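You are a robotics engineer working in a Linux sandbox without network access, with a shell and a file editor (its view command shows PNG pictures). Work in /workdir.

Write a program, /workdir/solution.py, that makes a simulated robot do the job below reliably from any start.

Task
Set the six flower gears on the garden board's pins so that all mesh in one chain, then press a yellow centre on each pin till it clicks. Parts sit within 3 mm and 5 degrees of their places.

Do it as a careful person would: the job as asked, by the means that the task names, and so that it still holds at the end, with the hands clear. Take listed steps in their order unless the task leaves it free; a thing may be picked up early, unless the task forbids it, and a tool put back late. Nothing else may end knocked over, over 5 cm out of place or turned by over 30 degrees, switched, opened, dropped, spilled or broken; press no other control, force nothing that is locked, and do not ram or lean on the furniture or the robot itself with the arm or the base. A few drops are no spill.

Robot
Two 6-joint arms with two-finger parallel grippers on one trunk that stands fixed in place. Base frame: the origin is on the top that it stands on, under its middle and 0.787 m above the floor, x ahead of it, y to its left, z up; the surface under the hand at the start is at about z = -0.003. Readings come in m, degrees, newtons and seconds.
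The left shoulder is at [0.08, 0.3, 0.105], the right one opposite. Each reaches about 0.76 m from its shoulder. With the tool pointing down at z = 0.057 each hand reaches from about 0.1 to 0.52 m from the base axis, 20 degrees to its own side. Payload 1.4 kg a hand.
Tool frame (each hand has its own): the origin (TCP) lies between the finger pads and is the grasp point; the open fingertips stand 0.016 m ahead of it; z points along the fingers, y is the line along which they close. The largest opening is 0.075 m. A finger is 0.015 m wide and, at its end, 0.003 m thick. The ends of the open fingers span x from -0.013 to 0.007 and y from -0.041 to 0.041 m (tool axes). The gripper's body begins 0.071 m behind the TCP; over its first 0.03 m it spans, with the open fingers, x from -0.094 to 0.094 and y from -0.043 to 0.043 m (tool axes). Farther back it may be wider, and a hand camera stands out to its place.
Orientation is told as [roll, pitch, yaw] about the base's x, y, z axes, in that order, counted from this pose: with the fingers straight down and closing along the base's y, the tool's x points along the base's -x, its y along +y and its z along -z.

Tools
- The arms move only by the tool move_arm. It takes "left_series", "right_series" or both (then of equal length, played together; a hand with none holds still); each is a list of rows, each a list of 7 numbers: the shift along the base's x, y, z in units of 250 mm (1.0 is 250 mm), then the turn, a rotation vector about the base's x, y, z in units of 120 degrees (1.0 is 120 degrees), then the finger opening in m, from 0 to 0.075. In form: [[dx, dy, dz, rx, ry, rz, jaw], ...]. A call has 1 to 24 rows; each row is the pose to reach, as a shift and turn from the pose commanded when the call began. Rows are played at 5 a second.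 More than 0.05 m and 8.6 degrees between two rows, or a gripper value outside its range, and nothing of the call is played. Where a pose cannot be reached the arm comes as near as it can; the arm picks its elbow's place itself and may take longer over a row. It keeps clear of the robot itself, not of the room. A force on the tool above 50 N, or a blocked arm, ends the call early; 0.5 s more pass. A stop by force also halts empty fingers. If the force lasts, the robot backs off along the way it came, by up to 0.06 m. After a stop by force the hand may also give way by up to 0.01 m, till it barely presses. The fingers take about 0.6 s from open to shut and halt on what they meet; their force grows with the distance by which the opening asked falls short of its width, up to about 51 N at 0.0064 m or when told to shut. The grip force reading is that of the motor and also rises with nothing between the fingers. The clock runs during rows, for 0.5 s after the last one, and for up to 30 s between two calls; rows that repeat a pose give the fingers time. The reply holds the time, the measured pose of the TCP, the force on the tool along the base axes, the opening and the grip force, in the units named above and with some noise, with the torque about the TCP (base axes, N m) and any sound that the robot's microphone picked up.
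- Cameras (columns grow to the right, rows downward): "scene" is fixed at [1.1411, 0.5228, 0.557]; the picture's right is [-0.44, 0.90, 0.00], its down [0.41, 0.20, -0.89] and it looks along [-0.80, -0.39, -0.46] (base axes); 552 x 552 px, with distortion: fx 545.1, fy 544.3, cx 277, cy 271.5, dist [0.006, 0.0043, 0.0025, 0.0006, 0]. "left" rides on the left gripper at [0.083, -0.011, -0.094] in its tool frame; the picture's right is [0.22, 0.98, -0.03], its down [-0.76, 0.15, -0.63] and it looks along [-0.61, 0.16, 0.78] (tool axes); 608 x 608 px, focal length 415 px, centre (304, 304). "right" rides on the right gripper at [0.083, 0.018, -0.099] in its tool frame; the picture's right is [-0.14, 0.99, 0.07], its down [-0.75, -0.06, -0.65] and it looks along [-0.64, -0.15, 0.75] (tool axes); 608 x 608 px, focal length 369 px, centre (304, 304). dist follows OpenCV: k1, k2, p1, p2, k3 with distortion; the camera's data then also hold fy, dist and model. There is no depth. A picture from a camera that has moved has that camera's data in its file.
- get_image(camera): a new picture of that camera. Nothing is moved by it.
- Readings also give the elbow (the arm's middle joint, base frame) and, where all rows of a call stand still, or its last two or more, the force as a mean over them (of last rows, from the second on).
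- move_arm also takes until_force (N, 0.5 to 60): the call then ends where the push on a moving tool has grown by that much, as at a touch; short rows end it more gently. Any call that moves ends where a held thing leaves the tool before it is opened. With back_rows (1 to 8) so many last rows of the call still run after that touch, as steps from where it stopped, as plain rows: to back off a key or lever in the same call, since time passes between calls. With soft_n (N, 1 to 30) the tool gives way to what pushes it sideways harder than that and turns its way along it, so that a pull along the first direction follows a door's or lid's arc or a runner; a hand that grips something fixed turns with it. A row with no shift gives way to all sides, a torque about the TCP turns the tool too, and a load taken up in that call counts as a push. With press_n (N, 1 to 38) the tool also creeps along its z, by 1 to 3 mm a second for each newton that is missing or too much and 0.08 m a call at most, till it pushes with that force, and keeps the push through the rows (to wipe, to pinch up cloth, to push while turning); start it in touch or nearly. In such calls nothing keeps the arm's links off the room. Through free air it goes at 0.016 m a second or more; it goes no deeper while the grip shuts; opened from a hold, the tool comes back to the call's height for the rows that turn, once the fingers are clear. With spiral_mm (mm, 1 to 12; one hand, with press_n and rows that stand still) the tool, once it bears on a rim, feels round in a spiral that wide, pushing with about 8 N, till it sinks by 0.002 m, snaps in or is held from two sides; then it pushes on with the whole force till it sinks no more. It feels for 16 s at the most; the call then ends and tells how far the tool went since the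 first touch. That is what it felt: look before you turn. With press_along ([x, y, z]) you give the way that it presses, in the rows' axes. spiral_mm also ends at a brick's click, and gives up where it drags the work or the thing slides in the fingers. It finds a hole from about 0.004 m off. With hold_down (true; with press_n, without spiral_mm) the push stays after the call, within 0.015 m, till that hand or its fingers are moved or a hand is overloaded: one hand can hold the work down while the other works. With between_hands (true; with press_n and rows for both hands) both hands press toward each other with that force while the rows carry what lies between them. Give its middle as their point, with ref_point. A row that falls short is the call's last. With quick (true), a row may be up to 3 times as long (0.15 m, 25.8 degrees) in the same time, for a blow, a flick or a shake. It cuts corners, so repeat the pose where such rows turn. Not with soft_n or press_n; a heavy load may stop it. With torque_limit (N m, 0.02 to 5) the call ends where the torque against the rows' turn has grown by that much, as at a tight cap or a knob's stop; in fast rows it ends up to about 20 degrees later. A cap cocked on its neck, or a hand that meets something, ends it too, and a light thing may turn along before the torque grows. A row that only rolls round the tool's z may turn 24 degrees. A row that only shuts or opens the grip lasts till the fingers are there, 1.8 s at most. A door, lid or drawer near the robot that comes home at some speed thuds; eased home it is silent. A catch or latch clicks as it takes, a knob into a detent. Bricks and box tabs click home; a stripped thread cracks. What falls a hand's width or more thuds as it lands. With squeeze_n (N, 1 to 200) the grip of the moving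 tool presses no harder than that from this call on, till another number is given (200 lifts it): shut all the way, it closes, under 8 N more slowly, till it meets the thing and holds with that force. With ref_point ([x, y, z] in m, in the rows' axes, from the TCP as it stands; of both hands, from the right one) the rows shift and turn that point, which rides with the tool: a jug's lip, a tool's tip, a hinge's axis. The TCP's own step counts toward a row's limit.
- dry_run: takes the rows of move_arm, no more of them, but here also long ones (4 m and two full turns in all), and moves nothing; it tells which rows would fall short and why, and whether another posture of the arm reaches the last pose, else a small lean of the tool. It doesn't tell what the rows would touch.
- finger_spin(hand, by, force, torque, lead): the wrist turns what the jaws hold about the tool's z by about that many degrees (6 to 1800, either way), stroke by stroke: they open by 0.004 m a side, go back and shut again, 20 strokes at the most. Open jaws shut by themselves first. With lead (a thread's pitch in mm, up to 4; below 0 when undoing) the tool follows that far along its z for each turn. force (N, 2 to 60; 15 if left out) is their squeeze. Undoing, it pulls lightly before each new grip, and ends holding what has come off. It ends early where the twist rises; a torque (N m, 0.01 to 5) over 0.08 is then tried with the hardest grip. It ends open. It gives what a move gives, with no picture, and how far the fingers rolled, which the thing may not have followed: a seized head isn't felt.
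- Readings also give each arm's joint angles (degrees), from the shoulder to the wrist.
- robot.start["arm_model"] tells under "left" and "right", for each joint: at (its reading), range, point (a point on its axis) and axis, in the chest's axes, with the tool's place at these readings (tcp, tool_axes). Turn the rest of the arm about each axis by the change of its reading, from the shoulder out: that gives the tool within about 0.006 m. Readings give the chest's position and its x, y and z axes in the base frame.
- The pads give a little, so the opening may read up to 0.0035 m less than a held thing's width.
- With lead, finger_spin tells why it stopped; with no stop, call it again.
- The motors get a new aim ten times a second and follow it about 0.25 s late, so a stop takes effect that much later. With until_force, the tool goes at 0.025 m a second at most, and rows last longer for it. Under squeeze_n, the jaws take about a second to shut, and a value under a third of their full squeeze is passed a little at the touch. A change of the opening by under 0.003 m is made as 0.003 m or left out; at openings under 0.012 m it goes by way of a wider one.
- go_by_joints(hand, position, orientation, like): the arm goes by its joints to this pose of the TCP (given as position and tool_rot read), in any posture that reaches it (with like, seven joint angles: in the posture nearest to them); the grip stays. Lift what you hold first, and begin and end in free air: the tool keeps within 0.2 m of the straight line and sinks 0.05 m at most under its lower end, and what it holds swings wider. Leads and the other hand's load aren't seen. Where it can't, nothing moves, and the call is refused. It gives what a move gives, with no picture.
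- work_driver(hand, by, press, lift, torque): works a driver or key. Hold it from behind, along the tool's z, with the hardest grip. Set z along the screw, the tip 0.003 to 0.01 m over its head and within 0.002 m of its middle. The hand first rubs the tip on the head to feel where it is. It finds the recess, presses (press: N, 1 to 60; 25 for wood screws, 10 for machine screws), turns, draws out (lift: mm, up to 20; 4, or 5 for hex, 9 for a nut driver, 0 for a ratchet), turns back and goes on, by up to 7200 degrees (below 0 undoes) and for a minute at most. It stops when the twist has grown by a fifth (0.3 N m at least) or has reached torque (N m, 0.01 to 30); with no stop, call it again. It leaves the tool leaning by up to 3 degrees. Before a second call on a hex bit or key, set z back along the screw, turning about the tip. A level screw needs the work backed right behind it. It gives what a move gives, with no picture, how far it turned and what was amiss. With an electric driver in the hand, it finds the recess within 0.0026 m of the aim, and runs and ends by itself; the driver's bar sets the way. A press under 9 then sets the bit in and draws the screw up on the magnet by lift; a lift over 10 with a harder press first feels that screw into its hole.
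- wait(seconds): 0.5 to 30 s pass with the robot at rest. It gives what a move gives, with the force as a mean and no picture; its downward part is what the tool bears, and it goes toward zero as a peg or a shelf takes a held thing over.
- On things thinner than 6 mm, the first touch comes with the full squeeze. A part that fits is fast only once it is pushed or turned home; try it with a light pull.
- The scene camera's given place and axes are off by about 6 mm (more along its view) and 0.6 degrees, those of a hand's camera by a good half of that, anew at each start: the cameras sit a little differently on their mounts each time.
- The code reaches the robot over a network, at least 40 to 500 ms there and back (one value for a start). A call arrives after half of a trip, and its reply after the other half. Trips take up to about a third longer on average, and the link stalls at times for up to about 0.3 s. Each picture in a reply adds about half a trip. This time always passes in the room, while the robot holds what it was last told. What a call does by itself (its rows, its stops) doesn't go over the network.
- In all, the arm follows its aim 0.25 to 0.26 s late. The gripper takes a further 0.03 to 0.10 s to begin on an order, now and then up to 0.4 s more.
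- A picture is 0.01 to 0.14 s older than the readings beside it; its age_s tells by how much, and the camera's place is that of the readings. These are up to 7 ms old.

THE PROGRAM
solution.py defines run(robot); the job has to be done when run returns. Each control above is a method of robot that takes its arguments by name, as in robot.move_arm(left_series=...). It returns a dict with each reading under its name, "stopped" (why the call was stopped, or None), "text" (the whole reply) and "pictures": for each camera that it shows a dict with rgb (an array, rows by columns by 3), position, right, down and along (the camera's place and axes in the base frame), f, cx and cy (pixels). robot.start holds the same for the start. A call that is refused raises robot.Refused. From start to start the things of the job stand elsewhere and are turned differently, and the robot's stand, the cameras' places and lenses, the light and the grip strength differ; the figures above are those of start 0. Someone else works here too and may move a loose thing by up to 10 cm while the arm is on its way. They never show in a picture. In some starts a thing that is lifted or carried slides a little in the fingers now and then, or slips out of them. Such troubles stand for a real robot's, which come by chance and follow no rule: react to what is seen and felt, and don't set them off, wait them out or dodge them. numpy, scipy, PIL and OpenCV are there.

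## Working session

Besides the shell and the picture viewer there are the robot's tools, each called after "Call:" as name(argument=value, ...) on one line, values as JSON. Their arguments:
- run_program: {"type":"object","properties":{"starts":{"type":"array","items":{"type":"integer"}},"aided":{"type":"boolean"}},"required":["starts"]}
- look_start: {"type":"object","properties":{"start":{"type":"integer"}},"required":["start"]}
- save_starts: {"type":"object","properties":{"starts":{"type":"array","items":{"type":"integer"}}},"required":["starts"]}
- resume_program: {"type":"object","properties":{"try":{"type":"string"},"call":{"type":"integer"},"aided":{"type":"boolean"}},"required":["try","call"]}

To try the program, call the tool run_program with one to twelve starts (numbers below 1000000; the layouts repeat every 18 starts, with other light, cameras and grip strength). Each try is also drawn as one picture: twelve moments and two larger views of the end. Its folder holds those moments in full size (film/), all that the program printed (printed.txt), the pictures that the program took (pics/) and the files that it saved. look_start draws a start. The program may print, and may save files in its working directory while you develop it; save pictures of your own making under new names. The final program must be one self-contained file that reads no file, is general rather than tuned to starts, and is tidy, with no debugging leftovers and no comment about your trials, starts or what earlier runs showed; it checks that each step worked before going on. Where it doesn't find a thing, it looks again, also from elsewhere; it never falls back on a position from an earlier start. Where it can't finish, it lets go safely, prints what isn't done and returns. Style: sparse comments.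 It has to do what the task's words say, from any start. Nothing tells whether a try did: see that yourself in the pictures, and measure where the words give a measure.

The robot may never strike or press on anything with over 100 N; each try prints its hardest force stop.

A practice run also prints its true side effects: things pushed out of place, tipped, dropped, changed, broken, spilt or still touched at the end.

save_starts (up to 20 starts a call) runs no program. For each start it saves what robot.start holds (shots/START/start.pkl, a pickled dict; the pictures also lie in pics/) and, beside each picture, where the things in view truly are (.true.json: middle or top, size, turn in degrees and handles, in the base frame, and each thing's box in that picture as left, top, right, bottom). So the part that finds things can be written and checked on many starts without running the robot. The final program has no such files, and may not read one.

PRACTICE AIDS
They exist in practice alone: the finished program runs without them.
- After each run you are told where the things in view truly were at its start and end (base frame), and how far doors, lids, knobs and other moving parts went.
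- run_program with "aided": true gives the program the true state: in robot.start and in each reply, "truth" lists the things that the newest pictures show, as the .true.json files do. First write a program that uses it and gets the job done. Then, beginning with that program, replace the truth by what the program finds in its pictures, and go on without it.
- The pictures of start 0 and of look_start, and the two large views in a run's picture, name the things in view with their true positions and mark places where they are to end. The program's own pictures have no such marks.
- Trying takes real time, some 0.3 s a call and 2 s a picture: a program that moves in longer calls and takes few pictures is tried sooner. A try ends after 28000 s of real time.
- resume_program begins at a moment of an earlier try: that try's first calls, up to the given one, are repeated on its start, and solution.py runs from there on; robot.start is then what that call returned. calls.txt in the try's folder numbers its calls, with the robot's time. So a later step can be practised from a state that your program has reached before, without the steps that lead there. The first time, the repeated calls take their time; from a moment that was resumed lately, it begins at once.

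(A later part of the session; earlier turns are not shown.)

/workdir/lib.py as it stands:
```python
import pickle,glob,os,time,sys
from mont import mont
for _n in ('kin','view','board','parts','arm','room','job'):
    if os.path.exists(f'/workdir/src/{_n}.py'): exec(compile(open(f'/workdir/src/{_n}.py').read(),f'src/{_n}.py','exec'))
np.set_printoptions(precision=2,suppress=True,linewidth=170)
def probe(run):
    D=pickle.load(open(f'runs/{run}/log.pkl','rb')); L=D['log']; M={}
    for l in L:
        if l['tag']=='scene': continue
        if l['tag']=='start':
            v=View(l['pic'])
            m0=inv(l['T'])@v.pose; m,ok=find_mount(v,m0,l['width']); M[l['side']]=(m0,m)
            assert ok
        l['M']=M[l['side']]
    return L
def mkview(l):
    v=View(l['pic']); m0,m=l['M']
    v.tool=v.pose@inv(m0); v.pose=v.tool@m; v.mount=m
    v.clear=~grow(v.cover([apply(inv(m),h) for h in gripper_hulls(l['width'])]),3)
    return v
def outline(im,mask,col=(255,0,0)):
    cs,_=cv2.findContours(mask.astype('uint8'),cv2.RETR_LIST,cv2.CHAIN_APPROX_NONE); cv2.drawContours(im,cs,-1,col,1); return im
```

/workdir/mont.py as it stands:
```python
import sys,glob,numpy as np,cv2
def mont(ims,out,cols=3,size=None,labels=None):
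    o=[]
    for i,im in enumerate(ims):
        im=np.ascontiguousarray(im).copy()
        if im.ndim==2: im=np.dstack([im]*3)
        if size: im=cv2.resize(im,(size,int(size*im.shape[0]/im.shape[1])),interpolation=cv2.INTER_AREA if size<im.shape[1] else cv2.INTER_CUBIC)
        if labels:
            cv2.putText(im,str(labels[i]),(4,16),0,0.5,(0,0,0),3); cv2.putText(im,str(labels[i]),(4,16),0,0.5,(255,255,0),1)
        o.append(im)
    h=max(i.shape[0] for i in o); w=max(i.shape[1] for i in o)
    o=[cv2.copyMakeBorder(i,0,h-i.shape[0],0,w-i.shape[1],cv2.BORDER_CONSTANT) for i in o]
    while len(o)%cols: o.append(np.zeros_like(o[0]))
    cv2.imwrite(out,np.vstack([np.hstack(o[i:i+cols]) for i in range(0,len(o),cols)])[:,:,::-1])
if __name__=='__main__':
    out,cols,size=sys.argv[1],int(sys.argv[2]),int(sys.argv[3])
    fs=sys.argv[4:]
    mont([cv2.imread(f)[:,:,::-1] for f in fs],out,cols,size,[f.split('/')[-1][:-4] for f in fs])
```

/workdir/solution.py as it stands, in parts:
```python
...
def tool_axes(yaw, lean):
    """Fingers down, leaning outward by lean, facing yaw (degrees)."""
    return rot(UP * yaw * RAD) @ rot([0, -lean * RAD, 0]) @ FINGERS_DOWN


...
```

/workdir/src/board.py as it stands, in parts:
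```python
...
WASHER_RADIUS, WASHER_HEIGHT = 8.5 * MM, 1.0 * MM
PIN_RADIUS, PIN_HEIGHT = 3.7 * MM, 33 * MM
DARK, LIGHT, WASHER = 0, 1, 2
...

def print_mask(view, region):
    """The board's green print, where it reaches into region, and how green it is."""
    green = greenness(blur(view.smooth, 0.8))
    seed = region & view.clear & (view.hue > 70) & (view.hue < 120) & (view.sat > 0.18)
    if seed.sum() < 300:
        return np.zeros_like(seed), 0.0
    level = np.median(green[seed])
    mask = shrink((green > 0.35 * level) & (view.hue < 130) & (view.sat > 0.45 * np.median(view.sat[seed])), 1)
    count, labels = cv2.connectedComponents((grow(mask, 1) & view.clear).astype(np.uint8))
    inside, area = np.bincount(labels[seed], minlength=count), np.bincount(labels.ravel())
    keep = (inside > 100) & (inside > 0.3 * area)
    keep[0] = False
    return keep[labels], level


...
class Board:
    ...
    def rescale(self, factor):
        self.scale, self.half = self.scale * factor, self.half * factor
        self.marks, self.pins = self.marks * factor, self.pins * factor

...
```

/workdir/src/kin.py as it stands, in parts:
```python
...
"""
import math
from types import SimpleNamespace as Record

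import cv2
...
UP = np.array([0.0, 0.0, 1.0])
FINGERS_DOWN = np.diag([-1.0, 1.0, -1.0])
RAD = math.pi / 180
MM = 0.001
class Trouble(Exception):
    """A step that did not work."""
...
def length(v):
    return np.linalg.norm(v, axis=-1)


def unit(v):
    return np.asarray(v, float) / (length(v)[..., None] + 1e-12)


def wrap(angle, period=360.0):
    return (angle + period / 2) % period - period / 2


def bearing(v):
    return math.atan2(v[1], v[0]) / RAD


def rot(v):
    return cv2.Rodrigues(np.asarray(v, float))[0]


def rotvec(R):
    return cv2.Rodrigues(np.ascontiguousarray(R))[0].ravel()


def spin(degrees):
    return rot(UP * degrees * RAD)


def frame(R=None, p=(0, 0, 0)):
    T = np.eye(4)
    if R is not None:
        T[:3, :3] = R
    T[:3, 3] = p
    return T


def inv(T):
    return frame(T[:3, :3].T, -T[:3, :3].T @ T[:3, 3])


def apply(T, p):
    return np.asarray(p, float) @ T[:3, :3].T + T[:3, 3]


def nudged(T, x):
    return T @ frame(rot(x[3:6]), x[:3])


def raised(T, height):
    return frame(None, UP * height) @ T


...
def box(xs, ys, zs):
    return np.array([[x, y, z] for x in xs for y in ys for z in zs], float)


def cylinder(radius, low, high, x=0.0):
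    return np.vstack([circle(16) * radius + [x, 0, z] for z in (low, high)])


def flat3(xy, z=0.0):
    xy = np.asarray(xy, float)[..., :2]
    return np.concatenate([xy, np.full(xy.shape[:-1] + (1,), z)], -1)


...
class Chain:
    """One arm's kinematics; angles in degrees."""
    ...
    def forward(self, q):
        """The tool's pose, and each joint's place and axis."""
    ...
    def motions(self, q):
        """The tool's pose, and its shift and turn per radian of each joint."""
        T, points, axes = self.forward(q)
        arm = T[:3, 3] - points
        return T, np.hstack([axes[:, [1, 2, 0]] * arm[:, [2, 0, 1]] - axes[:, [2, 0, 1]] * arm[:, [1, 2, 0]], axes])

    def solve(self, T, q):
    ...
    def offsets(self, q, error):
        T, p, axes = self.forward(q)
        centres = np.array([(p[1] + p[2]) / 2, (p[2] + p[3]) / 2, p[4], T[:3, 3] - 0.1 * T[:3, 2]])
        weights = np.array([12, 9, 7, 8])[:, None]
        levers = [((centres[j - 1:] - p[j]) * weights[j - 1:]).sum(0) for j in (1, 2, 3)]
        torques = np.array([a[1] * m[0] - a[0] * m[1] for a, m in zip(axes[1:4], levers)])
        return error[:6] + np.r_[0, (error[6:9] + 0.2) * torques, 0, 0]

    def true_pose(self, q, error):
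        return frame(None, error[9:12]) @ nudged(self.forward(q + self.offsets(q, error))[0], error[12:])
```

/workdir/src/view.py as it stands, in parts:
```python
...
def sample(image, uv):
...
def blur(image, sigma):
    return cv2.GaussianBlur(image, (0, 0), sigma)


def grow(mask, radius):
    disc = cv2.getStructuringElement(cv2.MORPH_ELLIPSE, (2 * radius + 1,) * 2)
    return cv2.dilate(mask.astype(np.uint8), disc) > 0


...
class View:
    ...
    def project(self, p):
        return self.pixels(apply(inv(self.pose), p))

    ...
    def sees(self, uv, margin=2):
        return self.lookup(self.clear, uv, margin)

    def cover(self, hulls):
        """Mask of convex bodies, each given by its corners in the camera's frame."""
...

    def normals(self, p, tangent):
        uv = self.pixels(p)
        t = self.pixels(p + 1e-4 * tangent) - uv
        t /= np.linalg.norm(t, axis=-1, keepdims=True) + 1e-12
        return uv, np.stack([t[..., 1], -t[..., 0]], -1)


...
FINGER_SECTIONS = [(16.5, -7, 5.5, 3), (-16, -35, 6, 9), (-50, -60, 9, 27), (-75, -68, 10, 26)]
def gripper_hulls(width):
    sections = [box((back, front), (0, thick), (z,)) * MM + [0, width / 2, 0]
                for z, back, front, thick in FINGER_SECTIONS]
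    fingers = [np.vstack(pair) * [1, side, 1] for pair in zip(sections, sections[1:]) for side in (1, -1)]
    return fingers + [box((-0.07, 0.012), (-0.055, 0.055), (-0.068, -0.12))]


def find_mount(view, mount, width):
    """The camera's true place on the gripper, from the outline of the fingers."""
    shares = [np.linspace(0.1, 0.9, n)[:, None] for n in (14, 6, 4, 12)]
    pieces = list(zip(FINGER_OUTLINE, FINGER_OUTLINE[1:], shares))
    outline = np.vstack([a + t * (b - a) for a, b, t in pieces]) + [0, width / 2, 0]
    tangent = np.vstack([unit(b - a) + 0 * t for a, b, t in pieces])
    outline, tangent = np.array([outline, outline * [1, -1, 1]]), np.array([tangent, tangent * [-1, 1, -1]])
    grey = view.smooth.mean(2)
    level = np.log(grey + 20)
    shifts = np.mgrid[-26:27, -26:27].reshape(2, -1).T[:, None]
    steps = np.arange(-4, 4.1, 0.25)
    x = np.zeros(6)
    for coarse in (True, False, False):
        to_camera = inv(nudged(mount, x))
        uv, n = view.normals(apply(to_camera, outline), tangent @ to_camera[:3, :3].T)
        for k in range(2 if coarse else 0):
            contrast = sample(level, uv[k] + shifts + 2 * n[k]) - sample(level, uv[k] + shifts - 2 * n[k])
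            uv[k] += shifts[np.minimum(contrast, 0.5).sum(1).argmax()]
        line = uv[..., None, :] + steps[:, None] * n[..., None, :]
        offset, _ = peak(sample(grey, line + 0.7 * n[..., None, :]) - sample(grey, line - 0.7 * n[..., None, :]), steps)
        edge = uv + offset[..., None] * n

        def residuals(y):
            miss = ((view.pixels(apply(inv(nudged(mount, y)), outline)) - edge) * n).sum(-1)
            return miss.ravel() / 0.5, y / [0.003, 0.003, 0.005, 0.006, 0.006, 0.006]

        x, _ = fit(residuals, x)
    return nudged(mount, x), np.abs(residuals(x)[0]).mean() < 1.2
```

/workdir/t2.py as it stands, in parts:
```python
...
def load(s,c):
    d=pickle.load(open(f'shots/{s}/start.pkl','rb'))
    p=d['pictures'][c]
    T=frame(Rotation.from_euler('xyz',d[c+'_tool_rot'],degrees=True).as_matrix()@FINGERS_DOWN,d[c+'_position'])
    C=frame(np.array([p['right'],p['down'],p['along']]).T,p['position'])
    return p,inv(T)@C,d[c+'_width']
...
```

```bash
cd /workdir && cat > src/arm.py <<'EOF'


# ---------------------------------------------------------------- the arms

OPEN = 0.075
LIMITS = np.array([[-125, 100], [-60, 112], [20, 168], [-85, 85], [30, 150], [-112, 112]])
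READY = np.array([0, 25, 75, 80, 90, 0.0])


def string_of_balls(a, b, radius, count):
    return np.c_[np.linspace(a, b, count), np.full(count, radius)]


def gripper_balls(width, eye):
    corners = [box((back, (back + front) / 2, front), (0, thick), (z,)) * MM + [0, width / 2, 0]
               for z, back, front, thick in FINGER_SECTIONS]
    finger = np.vstack([np.linspace(a, b, n) for a, b, n in zip(corners, corners[1:], (5, 3, 2))]).reshape(-1, 3)
    fingers = np.vstack([finger, finger * [1, -1, 1]])
    body = box((-0.08, -0.04, 0), (-0.04, 0, 0.04), (-0.078,))
    return np.vstack([np.c_[fingers, np.zeros(len(fingers))], np.c_[body, np.full(len(body), 0.025)],
                      string_of_balls([-0.044, 0, -0.11], [-0.044, 0, -0.19], 0.036, 3),
                      np.r_[eye[:3, 3] - 0.008 * eye[:3, 2], 0.018]])


class Arm:
    """Postures are joint readings; poses are where the tool truly is, by the calibration."""

    def __init__(self, robot, side):
        self.robot, self.side = robot, side
        self.chain = Chain(robot.start["arm_model"][side], np.array(robot.start["chest position"]))
        self.error, self.trim = np.zeros(len(Chain.ERROR_SPREAD)), np.zeros(6)
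        self.jaw, self.held, self.grip = OPEN, None, None
        self.note(robot.start)
        self.aim = self.q
        view = View(robot.start["pictures"][side])
        self.told_mount = inv(self.chain.forward(self.q)[0]) @ view.pose
        self.mount, self.mount_miss = find_mount(view, self.told_mount, self.width)

    def note(self, reply):
        roll, pitch, yaw = reply[self.side + "_tool_rot"]
        axes = spin(yaw) @ rot([0, pitch * RAD, 0]) @ rot([roll * RAD, 0, 0]) @ FINGERS_DOWN
        coarse = np.array(reply[self.side + "_joint angles"])[Chain.JOINTS]
        fine = self.chain.solve(frame(axes, reply[self.side + "_position"]), coarse)
        self.q = coarse if fine is None else fine
        self.width = reply[self.side + "_width"]
        self.load = np.r_[reply[self.side + "_contact_force"], reply[self.side + "_wrist_torque"]]
        self.reply = reply

    def pose(self, q=None):
        return self.chain.true_pose(self.q if q is None else q, self.error)

    def posture(self, goal, near=None, margin=0.0):
        """The joint readings that give the pose goal, or None."""
        if near is None:
            near = READY + np.eye(6)[0] * bearing(goal[:3, 3] - self.chain.foot) * self.chain.axis[0, 2]
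        true = self.chain.solve(frame(None, -self.error[9:12]) @ goal @ inv(nudged(frame(), self.error[12:])), near)
        if true is None:
            return None
        q = true - self.chain.offsets(true - self.error[:6], self.error)
        return q if ((q > LIMITS[:, 0] + margin) & (q < LIMITS[:, 1] - margin)).all() else None

    def reach(self, goal):
        q = self.posture(goal, margin=-2.5)
        if q is None:
            raise Trouble(f"the {self.side} hand can't reach {goal[:3, 3].round(3)}")
        return q

    def balls(self, q, gripper):
        """Centres and radii of balls that fill the arm; gripper has those in the tool's frame."""
        T, p, axes = self.chain.forward(q + self.chain.offsets(q, self.error))
        links = [string_of_balls(p[1], p[2], 0.04, 6)[1:], string_of_balls(p[2], p[3], 0.042, 6), np.r_[p[4], 0.055]]
        return np.vstack([np.c_[apply(T, gripper[:, :3]), gripper[:, 3]]] + links) + np.r_[self.error[9:12], 0]

    def gripper(self):
        balls = gripper_balls(max(self.width, self.jaw), self.mount)
        if self.held is None:
            return balls
        skin = apply(self.grip, cylinder(self.held.radius, 0, self.held.height / 2))
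        return np.vstack([balls, np.c_[skin, np.zeros(len(skin))], np.r_[self.grip[:3, 3], 0]])

    def look(self):
        view = View(self.robot.get_image(camera=self.side)["pictures"][self.side])
        view.arm, view.q, view.pose = self, self.q, self.pose() @ self.mount
        view.hide([apply(inv(self.mount), hull) for hull in gripper_hulls(self.width)])
        return view

    def play(self, postures, **options):
        """Commands one posture a row."""
        for first in range(0, len(postures), 24):
            part = postures[first:first + 24]
            origin = self.chain.forward(self.aim)[0]
            poses = [self.chain.forward(q)[0] for q in part]
            rows = [np.r_[(T - origin)[:3, 3] / 0.25, rotvec(T[:3, :3] @ origin[:3, :3].T) / RAD / 120, self.jaw].tolist()
                    for T in poses]
            try:
                self.note(self.robot.move_arm(**{self.side + "_series": rows}, **options))
            except self.robot.Refused as refusal:
                raise Trouble(f"a move was refused: {refusal}")
            why = self.reply["stopped"] or next((key for key in self.reply if "out of reach" in key), None)
            self.aim = self.q if why else part[-1]
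            if why:
                raise Trouble(f"the {self.side} hand was stopped: {why}")

    def steps(self, stations, step):
        """Postures along straight lines in joint space, no more than step apart at the tool."""
        postures = []
        for a, b in zip(stations, stations[1:]):
            speeds = np.array([(b - a) * RAD @ self.chain.motions(q)[1] for q in np.linspace(a, b, 4)])
            count = max(length(speeds[:, :3]).max() / step, length(speeds[:, 3:]).max() / (7 * RAD), 1)
            postures += list(np.linspace(a, b, math.ceil(count) + 1)[1:])
        return postures

    def lifted(self, q, height, reach):
        """A posture over q at that height and within that reach, with as little extra lean as it takes."""
        T = self.pose(q)
        out = flat3(T[:3, 3]) - self.chain.foot
        for extra in range(0, 50, 6):
            axes = rot(np.cross(unit(out), UP) * extra * RAD) @ T[:3, :3]
            for radius in min(length(out), reach) - np.array([0, 0.03, 0.06]):
                found = self.posture(frame(axes, self.chain.foot + unit(out) * radius + UP * max(height, T[2, 3])), q)
                if found is not None:
                    return found
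        return q

    def travel(self, goal, solids):
        """Goes to the posture goal by the lowest way that keeps clear of solids."""
        gripper, best = self.gripper(), None
        ends = [self.balls(q, gripper) for q in (self.q, goal)]
        gaps = [clearance(end, solids) for end in ends]
        for height, reach in [(0, 1)] + [(h, r) for h in (0.11, 0.14, 0.18, 0.24, 0.3) for r in (1, 0.4, 0.3)]:
            over = [self.lifted(q, height, reach) for q in (self.q, goal)] if height else []
            postures = self.steps([self.aim] + over + [goal], 0.025 if self.held else 0.035)
            spare = 1.0
            for q in postures:
                balls = self.balls(q, gripper)
                needed = min([0.02] + [gap + 0.2 * length(balls[0] - end[0]) - 0.004 for gap, end in zip(gaps, ends)])
                spare = min(spare, clearance(balls, solids) - needed)
            if best is None or spare > best[0]:
                best = spare, postures
            if spare >= 0:
                break
        if best[0] < -0.018:
            raise Trouble(f"no free way for the {self.side} arm")
        self.play(best[1] + [goal])

    def glide(self, goal, step=6 * MM):
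        """Goes straight to the pose goal."""
        start = self.pose()
        shift, turn = (goal - start)[:3, 3], rotvec(goal[:3, :3] @ start[:3, :3].T)
        count = math.ceil(max(length(shift) / step, length(turn) / (3 * RAD), 1))
        trim = self.trim * (shift[2] < 0)
        self.play([self.reach(frame(rot(turn * t) @ start[:3, :3], start[:3, 3] + shift * t)) + trim
                   for t in np.arange(1, count + 1) / count])

    def settle(self, goal):
        """Comes down onto goal with a fading wobble, so that the joints' friction leaves the same small error."""
        q, over = self.reach(goal), self.reach(raised(goal, 10 * MM))
        course = [(1, 0.7), (1, -0.6), (0.85, 0.45), (0.7, -0.3), (0.55, 0.2), (0.4, -0.1), (0.2, 0), (0, 0)]
        postures = [q + (over - q) * up + wobble * np.array([1, 0, 1, 1.5, 1.5, 1.5]) + self.trim for up, wobble in course]
        self.play(self.steps([self.aim, postures[0]], 0.015) + postures[1:])
        self.trim = np.clip(self.trim + 0.6 * (q - self.q), -1.5, 1.5)

    def set_jaw(self, jaw, **options):
        self.jaw = float(np.clip(jaw, 0, OPEN))
        self.play([self.aim] * 2, **options)


def solid(place, top, radius, half=(0, 0), yaw=0.0):
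    """An upright rounded box that reaches down without end."""
    return [place[0], place[1], top, radius, half[0], half[1], math.cos(yaw * RAD), math.sin(yaw * RAD)]


def clearance(balls, solids):
    x, y, top, radius, half_x, half_y, cos, sin = np.asarray(solids).T
    dx, dy = balls[:, :1] - x, balls[:, 1:2] - y
    u, v = np.abs(dx * cos + dy * sin) - half_x, np.abs(dy * cos - dx * sin) - half_y
    beside = np.hypot(np.maximum(u, 0), np.maximum(v, 0)) + np.minimum(np.maximum(u, v), 0) - radius
    above = balls[:, 2:3] - top
    gaps = np.hypot(np.maximum(beside, 0), np.maximum(above, 0)) + np.minimum(np.maximum(beside, above), 0)
    return (gaps - balls[:, 3:]).min()
EOF
python - <<'EOF'
s=open('src/view.py').read()
s=s.replace("return nudged(mount, x), np.abs(residuals(x)[0]).mean() < 1.2","return nudged(mount, x), np.abs(residuals(x)[0]).mean()")
s=s.replace('''    def normals(self''','''    def hide(self, hulls):
        self.clear = self.clear & ~grow(self.cover(hulls), 3)

    def normals(self''')
open('src/view.py','w').write(s)
s=open('lib.py').read().replace("assert ok","assert ok<1.2"); open('lib.py','w').write(s)
EOF
cat > src/probe4.py <<'EOF'

import pickle
NEAR_SWEEP, FAR_SWEEP = np.array([0, -8, 80, 80, 60, 105.0]), np.array([0, 15, 55, 80, 120, -105.0])
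def run(robot):
    arms=[Arm(robot,'left'),Arm(robot,'right')]; log=[]
    table=[solid((0,0),0,0,(2,2))]
    E=np.eye(6)[0]
    for a in arms:
        a.play(a.steps([a.aim,a.lifted(a.q,0.2,1),a.lifted(a.q,0.3,1),NEAR_SWEEP-50*E],0.035))
    for a in arms:
        for q in [NEAR_SWEEP+E*t for t in range(-100,21,24)]+[FAR_SWEEP+E*t for t in range(55,-46,-20)]:
            try: a.play(a.steps([a.aim,q],0.035)+[q])
            except Trouble as e: print(e,q,a.reply['text'][-300:])
            r=robot.get_image(camera=a.side); log.append(dict(side=a.side,q=a.q,pic=r['pictures'][a.side],truth=r.get('truth'),width=a.width))
    r=robot.get_image(camera='scene')
    pickle.dump(dict(start=robot.start,log=log,scene=r),open('log.pkl','wb'))
EOF
cat src/kin.py src/view.py src/arm.py src/probe4.py > solution.py; df -h /workdir | tail -1
```

```text
/dev/vda        252G  3.1G   79G   4% /
```

Call:
run_program(starts=[1,8], aided=true)

```text
start 1: the program ran to its end; ended at 79 s after 55 calls; force stops 0; side effects: none; picture: runs/011_start1/film.png
truly, at the start (base frame, m): garden board middle [0.462, 0.067, 0.024], turned -1.0 degrees; red flower gear middle [0.448, 0.444, 0.017], turned -26.0 degrees; blue flower gear middle [0.531, -0.078, 0.006], turned 12.0 degrees; orange flower gear middle [0.433, -0.286, 0.011], turned -19.0 degrees; white flower gear middle [0.424, 0.306, 0.011], turned -62.0 degrees; pink flower gear middle [0.361, 0.443, 0.011], turned -35.0 degrees; purple flower gear middle [0.32, -0.275, 0.011], turned 92.0 degrees; flower centre middle [0.427, 0.356, 0.009], turned -151.0 degrees; flower centre middle [0.342, 0.556, 0.005], turned 120.0 degrees; flower centre middle [0.324, 0.344, 0.009], turned -165.0 degrees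; flower centre middle [0.361, -0.221, 0.009], turned 71.0 degrees; flower centre middle [0.379, -0.168, 0.009], turned -50.0 degrees; flower centre middle [0.334, -0.13, 0.009], turned 173.0 degrees; activity tray middle [0.374, -0.228, 0.002], turned -93.0 degrees; activity tray middle [0.394, 0.387, 0.002], turned -90.0 degrees; toothpaste tube middle [0.198, 0.149, 0.067], turned -132.0 degrees
truly, at the end (base frame, m): garden board middle [0.462, 0.067, 0.024], turned -1.0 degrees; red flower gear middle [0.448, 0.444, 0.017], turned -26.0 degrees; blue flower gear middle [0.531, -0.078, 0.006], turned 12.0 degrees; orange flower gear middle [0.433, -0.286, 0.011], turned -19.0 degrees; white flower gear middle [0.424, 0.306, 0.011], turned -62.0 degrees; pink flower gear middle [0.361, 0.443, 0.011], turned -35.0 degrees; purple flower gear middle [0.32, -0.275, 0.011], turned 92.0 degrees; flower centre middle [0.427, 0.356, 0.009], turned -151.0 degrees; flower centre middle [0.342, 0.556, 0.005], turned 120.0 degrees; flower centre middle [0.324, 0.344, 0.009], turned -165.0 degrees; flower centre middle [0.361, -0.221, 0.009], turned 71.0 degrees; flower centre middle [0.379, -0.168, 0.009], turned -50.0 degrees; flower centre middle [0.334, -0.13, 0.009], turned 173.0 degrees; purple pyjama top middle [0.489, -0.601, -0.001], its own corners (two of the hem, then the upper outer ends) [[0.237, -0.407, -0.002], [0.221, -0.771, 0.0], [0.603, -0.881, -0.001], [0.628, -0.332, -0.001]], the middle of its top edge [0.712, -0.611, -0.002], 100% lying open; activity tray middle [0.394, 0.387, 0.002], turned -90.0 degrees

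start 8: the program ran to its end; ended at 83 s after 55 calls; force stops 0; side effects: none; picture: runs/011_start8/film.png
truly, at the start (base frame, m): garden board middle [0.457, 0.129, 0.025], turned 173.0 degrees; red flower gear middle [0.594, 0.526, 0.019], turned -140.0 degrees; blue flower gear middle [0.471, -0.135, 0.012], turned 23.0 degrees; orange flower gear middle [0.428, -0.244, 0.012], turned -25.0 degrees; white flower gear middle [0.576, 0.432, 0.012], turned 131.0 degrees; pink flower gear middle [0.45, 0.533, 0.012], turned -178.0 degrees; purple flower gear middle [0.307, -0.22, 0.012], turned 86.0 degrees; flower centre middle [0.494, 0.387, 0.011], turned 28.0 degrees; flower centre middle [0.531, 0.362, 0.011], turned -38.0 degrees; flower centre middle [0.474, 0.433, 0.011], turned 155.0 degrees; flower centre middle [0.414, -0.127, 0.011], turned -43.0 degrees; flower centre middle [0.406, -0.072, 0.011], turned 38.0 degrees; flower centre middle [0.317, -0.16, 0.011], turned -140.0 degrees; activity tray middle [0.37, -0.175, 0.004], turned -99.0 degrees; activity tray middle [0.511, 0.458, 0.004], turned -99.0 degrees; shampoo bottle middle [0.224, 0.122, 0.083], turned -28.0 degrees
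truly, at the end (base frame, m): garden board middle [0.457, 0.129, 0.025], turned 173.0 degrees; red flower gear middle [0.594, 0.526, 0.019], turned -140.0 degrees; blue flower gear middle [0.471, -0.135, 0.012], turned 23.0 degrees; orange flower gear middle [0.428, -0.244, 0.012], turned -25.0 degrees; white flower gear middle [0.576, 0.432, 0.012], turned 131.0 degrees; pink flower gear middle [0.45, 0.533, 0.012], turned -178.0 degrees; purple flower gear middle [0.307, -0.22, 0.012], turned 86.0 degrees; flower centre middle [0.494, 0.387, 0.011], turned 28.0 degrees; flower centre middle [0.531, 0.362, 0.011], turned -38.0 degrees; flower centre middle [0.474, 0.433, 0.011], turned 155.0 degrees; flower centre middle [0.414, -0.127, 0.011], turned -43.0 degrees; flower centre middle [0.406, -0.072, 0.011], turned 38.0 degrees; flower centre middle [0.317, -0.16, 0.011], turned -140.0 degrees; paint bottle middle [0.274, 0.682, 0.073], turned -171.0 degrees; purple pyjama top middle [0.436, -0.559, 0.0], its own corners (two of the hem, then the upper outer ends) [[0.216, -0.331, -0.001], [0.147, -0.69, 0.0], [0.509, -0.853, 0.0], [0.613, -0.314, 0.0]], the middle of its top edge [0.656, -0.602, -0.001], 100% lying open
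```

```bash
cd /workdir && python - <<'EOF'
from lib import *
D=pickle.load(open('runs/011_start8/log.pkl','rb'))
mont([l['pic']['rgb'] for l in D['log']],'v/a.png',6,260,list(range(24)))
EOF
```

```text
(no output)
```

View /workdir/v/a.png

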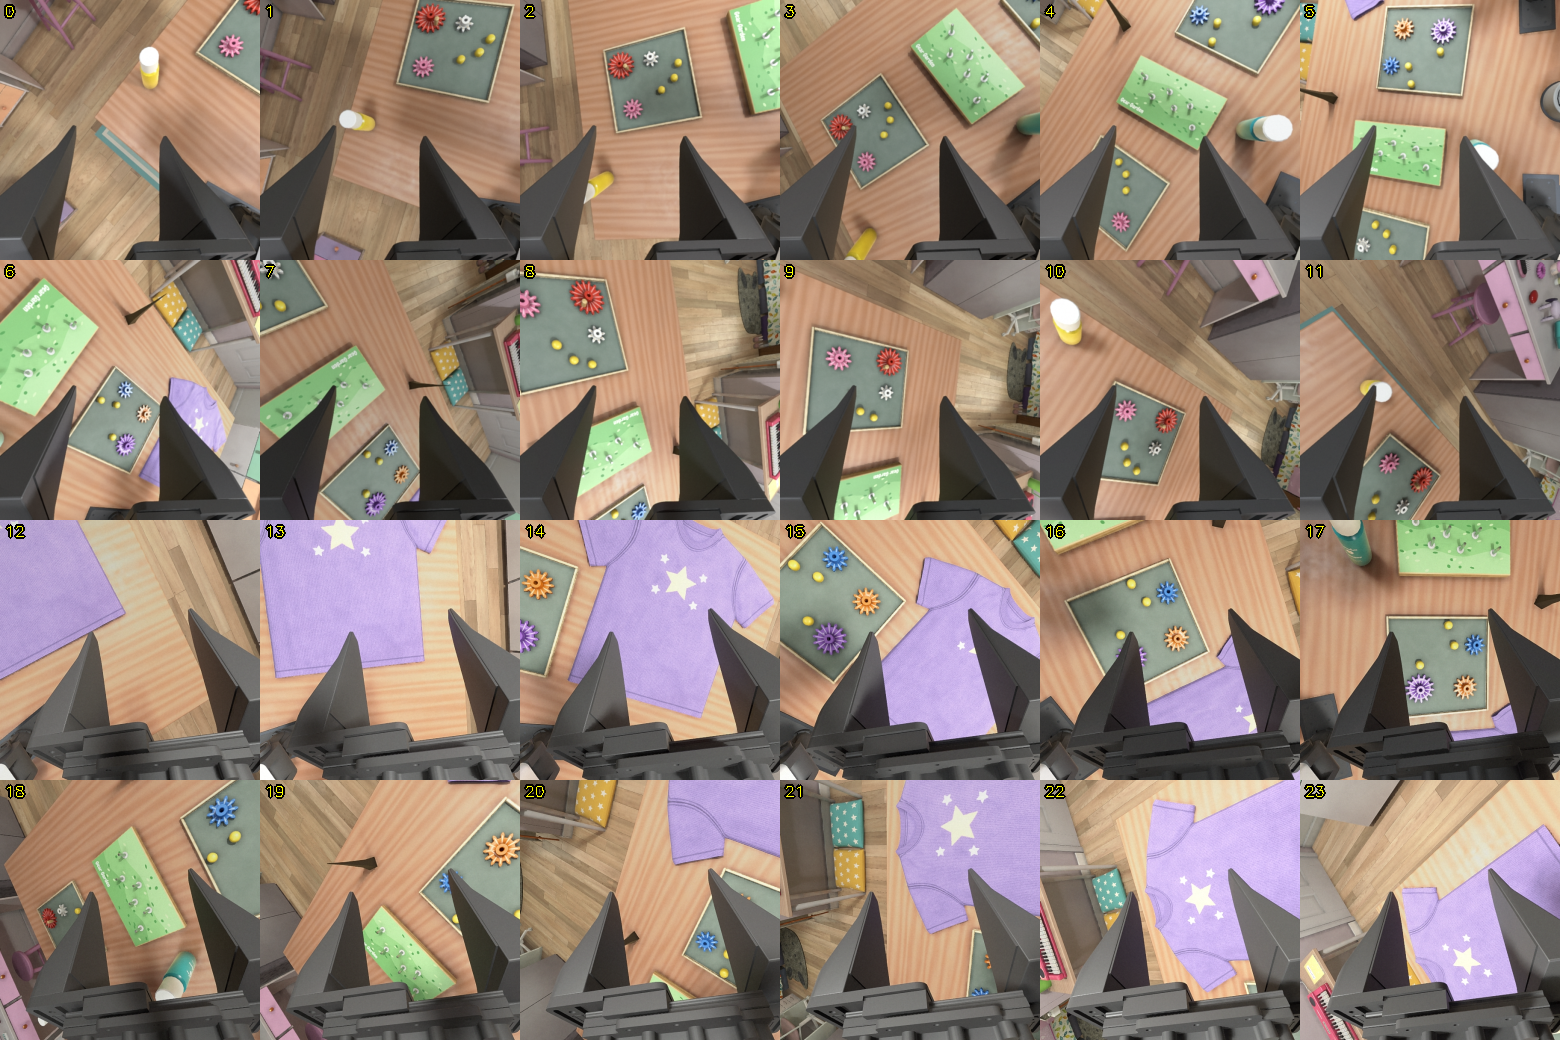

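```bash
cd /workdir && cat > src/room.py <<'EOF'


# ---------------------------------------------------------------- what is on the table

SWIVEL = np.eye(6)[0]
NEAR_SWEEP, FAR_SWEEP = np.array([0, -8, 80, 80, 60, 105.0]), np.array([0, 15, 55, 80, 120, -105.0])
SWEEP = [NEAR_SWEEP + SWIVEL * a for a in range(-100, 39, 23)] + [FAR_SWEEP + SWIVEL * a for a in range(55, -26, -20)]
PARKED = np.array([-25, -8, 80, 80, 90, 0.0])
MAST = solid((0.02, 0), 1.0, 0.05)
TALLEST = 0.21


def table_grid(step):
    return np.stack(np.meshgrid(np.arange(-0.05, 0.85, step), np.arange(-0.85, 0.85, step)), -1)


def mosaic(views, images, grid, z):
    """The mean of images over the views, laid on the level z."""
    total, weight = 0, 0.3
    for view, image in zip(views, images):
        uv = view.project(flat3(grid, z))
        seen = view.sees(uv)[..., None]
        total, weight = total + sample(image, uv).reshape(grid.shape[:2] + (-1,)) * seen, weight + seen
    return (total / weight).astype(np.float32)


class Room:
    def __init__(self, arms):
        self.arms, self.board, self.sights = arms, None, []
        self.table, self.loose = 0.0, []
        self.clutter = [solid((0, 0), TALLEST, 2)]

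    def solids(self, without=()):
        return [MAST, solid((0, 0), self.table, 2)] + self.clutter

    def park(self, arm):
        if np.abs(arm.q - PARKED).max() > 5:
            arm.travel(PARKED, self.solids())

    def go(self, arm, posture, without=()):
        for other in self.arms:
            if other is not arm:
                self.park(other)
        arm.travel(posture, self.solids(without))

    def sweep(self, arm):
        views = []
        for posture in SWEEP:
            self.go(arm, posture)
            views.append(arm.look())
        return views

    def peer(self, arm, target, roll, nearest):
        """A view of target, from no nearer than nearest, with the wrist rolled; None if there is no place for it."""
        gripper, solids = arm.gripper(), self.solids()
        yaw, ray = bearing(target - arm.chain.foot), unit(np.array([0, -0.3, 1]))
        for distance in np.arange(nearest, 0.75, 0.04):
            for lean in (0, 10, 20, 30, 40):
                for sideways in (0.2, 0, -0.15):
                    axes = tool_axes(yaw, lean) @ rot([sideways * roll * RAD, 0, 0]) @ spin(roll)
                    goal = frame(axes, target - axes @ apply(arm.mount, ray * distance))
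                    steep = (goal @ arm.mount)[2, 3] - target[2] > 0.5 * distance
                    q = arm.posture(goal) if steep and goal[2, 3] > 0.1 else None
                    if q is not None and clearance(arm.balls(q, gripper), solids) > 0.02:
                        self.go(arm, q)
                        return arm.look()
        return None

    def spot_board(self, views):
        """The board's rough place: where most of the table is green."""
        grid = table_grid(0.01)
        green = blur(mosaic(views, [looks_green(v).astype(np.float32) for v in views], grid, BOARD_HEIGHT), 6)
        if green.max() < 0.15:
            raise Trouble("the garden board isn't in view")
        return flat3(grid.reshape(-1, 2)[green.argmax()], BOARD_HEIGHT)

    def calibrate(self):
        """Fits the arms' errors and the board's size so that all sights agree on one level board."""
        count = len(Chain.ERROR_SPREAD)
        spread = np.r_[Chain.ERROR_SPREAD, Chain.ERROR_SPREAD, 0.01, 0.1]
        doubt = np.array([np.hypot(board_doubt(s), np.r_[[0.5 * MM + 0.002 * length(s.camera[:3, 3])] * 3, [0.003] * 3])
                          for s in self.sights])

        def residuals(y):
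            x, poses = y * spread, []
            for s in self.sights:
                arm, seen = s.view.arm, inv(s.camera)
                error = x[self.arms.index(arm) * count:][:count]
                seen[:3, 3] *= 1 + x[-1]
                T = arm.chain.true_pose(s.view.q, error) @ arm.mount @ seen
                poses.append(np.r_[T[:3, 3] - UP * (0.02 + x[-2]), T[2, :2], bearing(T[:3, 0]) * RAD])
            poses = np.array(poses)
            # Only changes from sight to sight count sideways, so a board that was moved makes one outlier.
            slides = wrap(np.diff(poses, axis=0), 2 * math.pi) / np.hypot(doubt[1:], doubt[:-1])
            return np.r_[(poses / doubt)[:, 2:5].ravel(), slides[:, [0, 1, 5]].ravel()], y

        y = np.r_[self.arms[0].error, self.arms[1].error, 0, 0] / spread
        y, _ = fit(lambda y: (residuals(y)[0] / 6, y), y, 4, 1e-3)
        y, _ = fit(residuals, y, 6, 1e-3)
        self.debug = residuals(y)[0]
        x = y * spread
        self.arms[0].error, self.arms[1].error = x[:count], x[count:2 * count]
        self.board.rescale(1 + x[-1])
        self.board.pose[2, 3] = 0.02 + x[-2]
        for s in self.sights:
            s.camera[:3, 3] *= 1 + x[-1]
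            s.view.update()
        self.board.place(self.sights[-1])
EOF
python - <<'EOF'
s=open('src/board.py').read()
s=s.replace('''def print_mask(''','''def looks_green(view):
    return (view.hue > 70) & (view.hue < 120) & (view.sat > 0.18)


def print_mask(''')
s=s.replace("seed = region & view.clear & (view.hue > 70) & (view.hue < 120) & (view.sat > 0.18)","seed = region & view.clear & looks_green(view)")
s=s.replace("PIN_RADIUS, PIN_HEIGHT = 3.7 * MM, 33 * MM","PIN_RADIUS, PIN_HEIGHT, BOARD_HEIGHT = 3.8 * MM, 33 * MM, 25 * MM")
open('src/board.py','w').write(s)
EOF
cat > src/log.py <<'EOF'


import pickle
LOG=[]
_look=Arm.look
class Tap:
    def __init__(s,robot): s.r=robot; s.start=robot.start; s.Refused=robot.Refused; s.n=0; s.time=0
    def get_image(s,**k):
        s.n+=1; s.last=s.r.get_image(**k); return s.last
    def move_arm(s,**k):
        s.n+=1; r=s.r.move_arm(**k); s.time=r['time']; return r
    def __getattr__(s,n):
        s.n+=1; return getattr(s.r,n)
def look(self):
    v=_look(self); r=self.robot.last
    import traceback
    v.log=dict(side=self.side,q=self.q,pic=r['pictures'][self.side],truth=r.get('truth'),width=self.width,call=self.robot.n,error=self.error,mount=self.mount,
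        tag='/'.join(f.name for f in traceback.extract_stack()[-4:-1]))
    v.number=len(LOG); LOG.append(v.log); return v
Arm.look=look
EOF
cat > src/probe4.py <<'EOF'
def run(robot):
    robot=Tap(robot)
    arms=[Arm(robot,'left'),Arm(robot,'right')]
    for a in arms:
        a.play(a.steps([a.aim,a.lifted(a.q,0.2,1),a.lifted(a.q,0.3,1)],0.035))
    room=Room(arms)
    try:
        views=room.sweep(arms[0])+room.sweep(arms[1])
        spot=room.spot_board(views); print(spot)
        for a in arms[::-1]:
            print([room.peer(a,spot,roll,0.33) is not None for roll in (-100,-65,65,100)])
    finally:
        pickle.dump(dict(start=robot.start,log=LOG),open('log.pkl','wb'))
EOF
cat src/{kin,view,board,parts,arm,room,log,probe4}.py > solution.py
cat >> lib.py <<'EOF'
class Fake:
    class Refused(Exception): pass
    def __init__(s,start): s.start=start
    def get_image(s,camera): return {'pictures':{camera:s.pic}}
def replay(run,calibrated=False):
    D=pickle.load(open(f'runs/{run}/log.pkl','rb')); R=Fake(D['start']); arms={s:Arm(R,s) for s in('left','right')}
    def view(i):
        l=D['log'][i]; a=arms[l['side']]; a.q=l['q']; a.width=l['width']; R.pic=l['pic']
        if calibrated: a.error=l['error']; a.mount=l['mount']
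        v=a.look(); v.log=l; v.number=i; return v
    return D,list(arms.values()),view
def truths(D):
    T={}
    for l in [D['start']]+D['log']:
        for t in l.get('truth') or []: T[(t['name'],str(t.get('centre')))]=t
    return list(T.values())
EOF
cat > t14.py <<'EOF'
from lib import *
D,arms,view=replay('011_start8'); room=Room(arms)
V=[view(i) for i in range(24)]; print(room.spot_board(V))
for spot in ([0.457,0.129,.02],[0.245,0.297,.02],[0.482,0.242,.02],[0.296,-0.03,.02]):
  for a in arms:
    a.look=lambda: 1
    for roll in(-100,-65,65,100):
        room.go=lambda a,q:print(a.side,roll,q.round(),(a.pose(q)@a.mount)[:3,3],length((a.pose(q)@a.mount)[:3,3]-spot).round(2))
        if not room.peer(a,np.array(spot),roll,0.33): print(a.side,roll,None)
EOF
python t14.py
```

```text
[0.44 0.12 0.03]
left -100 None
left -65 None
left 65 None
left 100 None
right -100 None
right -65 None
right 65 None
right 100 None
left -100 None
left -65 None
left 65 None
left 100 None
right -100 None
right -65 None
right 65 None
right 100 None
left -100 None
left -65 None
left 65 None
left 100 None
right -100 None
right -65 None
right 65 None
right 100 None
left -100 None
left -65 None
left 65 None
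left 100 None
right -100 None
right -65 None
right 65 None
right 100 None
```

```bash
cd /workdir && python - <<'EOF'
s=open('src/room.py').read()
s=s.replace("TALLEST = 0.21\n","")
s=s.replace("self.clutter = [solid((0, 0), TALLEST, 2)]","self.clutter, self.lowest_look = [], 0.25")
s=s.replace("goal[2, 3] > 0.1 else","goal[2, 3] > self.lowest_look else")
open('src/room.py','w').write(s)
EOF
python t14.py
```

```text
[0.44 0.12 0.03]
left -100 [21. -9. 86. 71. 89. 98.] [0.32 0.07 0.36] 0.37
left -65 [26. -9. 86. 71. 91. 67.] [0.25 0.08 0.32] 0.37
left 65 [ 24. -28.  93.  83.  91. -64.] [0.21 0.35 0.32] 0.45
left 100 [  23.   -6.   82.   82.   90. -100.] [0.37 0.31 0.33] 0.37
right -100 [ 57.  15.  64.  71. 109. -91.] [ 0.38 -0.07  0.37] 0.41
right -65 [ 52.   2.  77.  70. 102. -60.] [ 0.31 -0.16  0.33] 0.45
right 65 [45. 16. 61. 71. 79. 63.] [0.21 0.03 0.34] 0.41
right 100 [ 54.  28.  38.  80.  93. 106.] [0.24 0.15 0.37] 0.41
left -100 None
left -65 None
left 65 None
left 100 None
right -100 [  62.   26.   40.   82.   85. -110.] [0.38 0.05 0.37] 0.45
right -65 [ 61.   9.  62.  76.  84. -75.] [ 0.32 -0.07  0.34] 0.49
right 65 [70. 28. 42. 77. 79. 63.] [0.07 0.1  0.34] 0.41
right 100 [63. 14. 71. 55. 69. 92.] [0.12 0.12 0.37] 0.41
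left -100 [  5. -10.  87.  71.  89.  98.] [0.36 0.15 0.36] 0.37
left -65 [ 11. -10.  87.  71.  91.  67.] [0.29 0.13 0.32] 0.37
left 65 [  9. -29.  94.  84.  91. -64.] [0.18 0.39 0.32] 0.45
left 100 [   7.   -7.   83.   82.   90. -100.] [0.35 0.39 0.33] 0.37
right -100 [ 60.  14.  71.  54. 110. -94.] [ 0.38 -0.04  0.36] 0.45
right -65 [ 56.  30.  39.  79. 102. -62.] [ 0.36 -0.06  0.33] 0.45
right 65 [67. 13. 65. 59. 99. 76.] [0.12 0.11 0.32] 0.49
right 100 [43. 31. 46. 62. 70. 93.] [0.3  0.12 0.37] 0.41
left -100 [ 52. -14.  90.  72.  89.  97.] [ 0.15 -0.01  0.36] 0.37
left -65 [ 39. -11.  88.  74.  73.  51.] [0.13 0.08 0.34] 0.37
left 65 None
left 100 [  54.  -11.   86.   83.   90. -100.] [0.31 0.17 0.33] 0.37
right -100 [ 73. -29. 103.  83. 116. -77.] [ 0.22 -0.23  0.37] 0.41
right -65 None
right 65 [ 42. -30. 102.  78.  77.  59.] [ 0.06 -0.13  0.34] 0.41
right 100 [32. -4. 82. 84. 70. 84.] [ 0.2  -0.04  0.38] 0.37
```

```bash
cd /workdir && python - <<'EOF'
s=open('src/room.py').read()
a=s.index("        gripper, solids = arm.gripper(), self.solids()\n        yaw"); b=s.index("    def spot_board")
s=s[:a]+'''        gripper, solids, yaw = arm.gripper(), self.solids(), bearing(target - arm.chain.foot)
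        for farther, aside, lean, sideways in product((0, 0.05, 0.1, 0.16, 0.24), (0, 0.25, -0.25), range(0, 41, 10), (0.2, 0)):
            axes = tool_axes(yaw, lean) @ rot([sideways * roll * RAD, 0, 0]) @ spin(roll)
            sight = unit(np.array([aside, -0.3, 1])) * (nearest + farther)
            goal = frame(axes, target - axes @ apply(arm.mount, sight))
            if goal[2, 3] > self.lowest_look and (goal @ arm.mount)[2, 3] - target[2] > 0.5 * length(sight):
                q = arm.posture(goal)
                if q is not None and clearance(arm.balls(q, gripper), solids) > 0.025:
                    self.go(arm, q)
                    return arm.look()
        return None

'''+s[b:]
open('src/room.py','w').write(s)
s=open('src/kin.py').read().replace("import math\n","import math\nfrom itertools import permutations, product\n"); open('src/kin.py','w').write(s)
EOF
time python t14.py | grep -c None; cat src/{kin,view,board,parts,arm,room,log,probe4}.py > solution.py
```

```text
7
real	0m2.051s
user	0m1.977s
sys	0m0.230s
```

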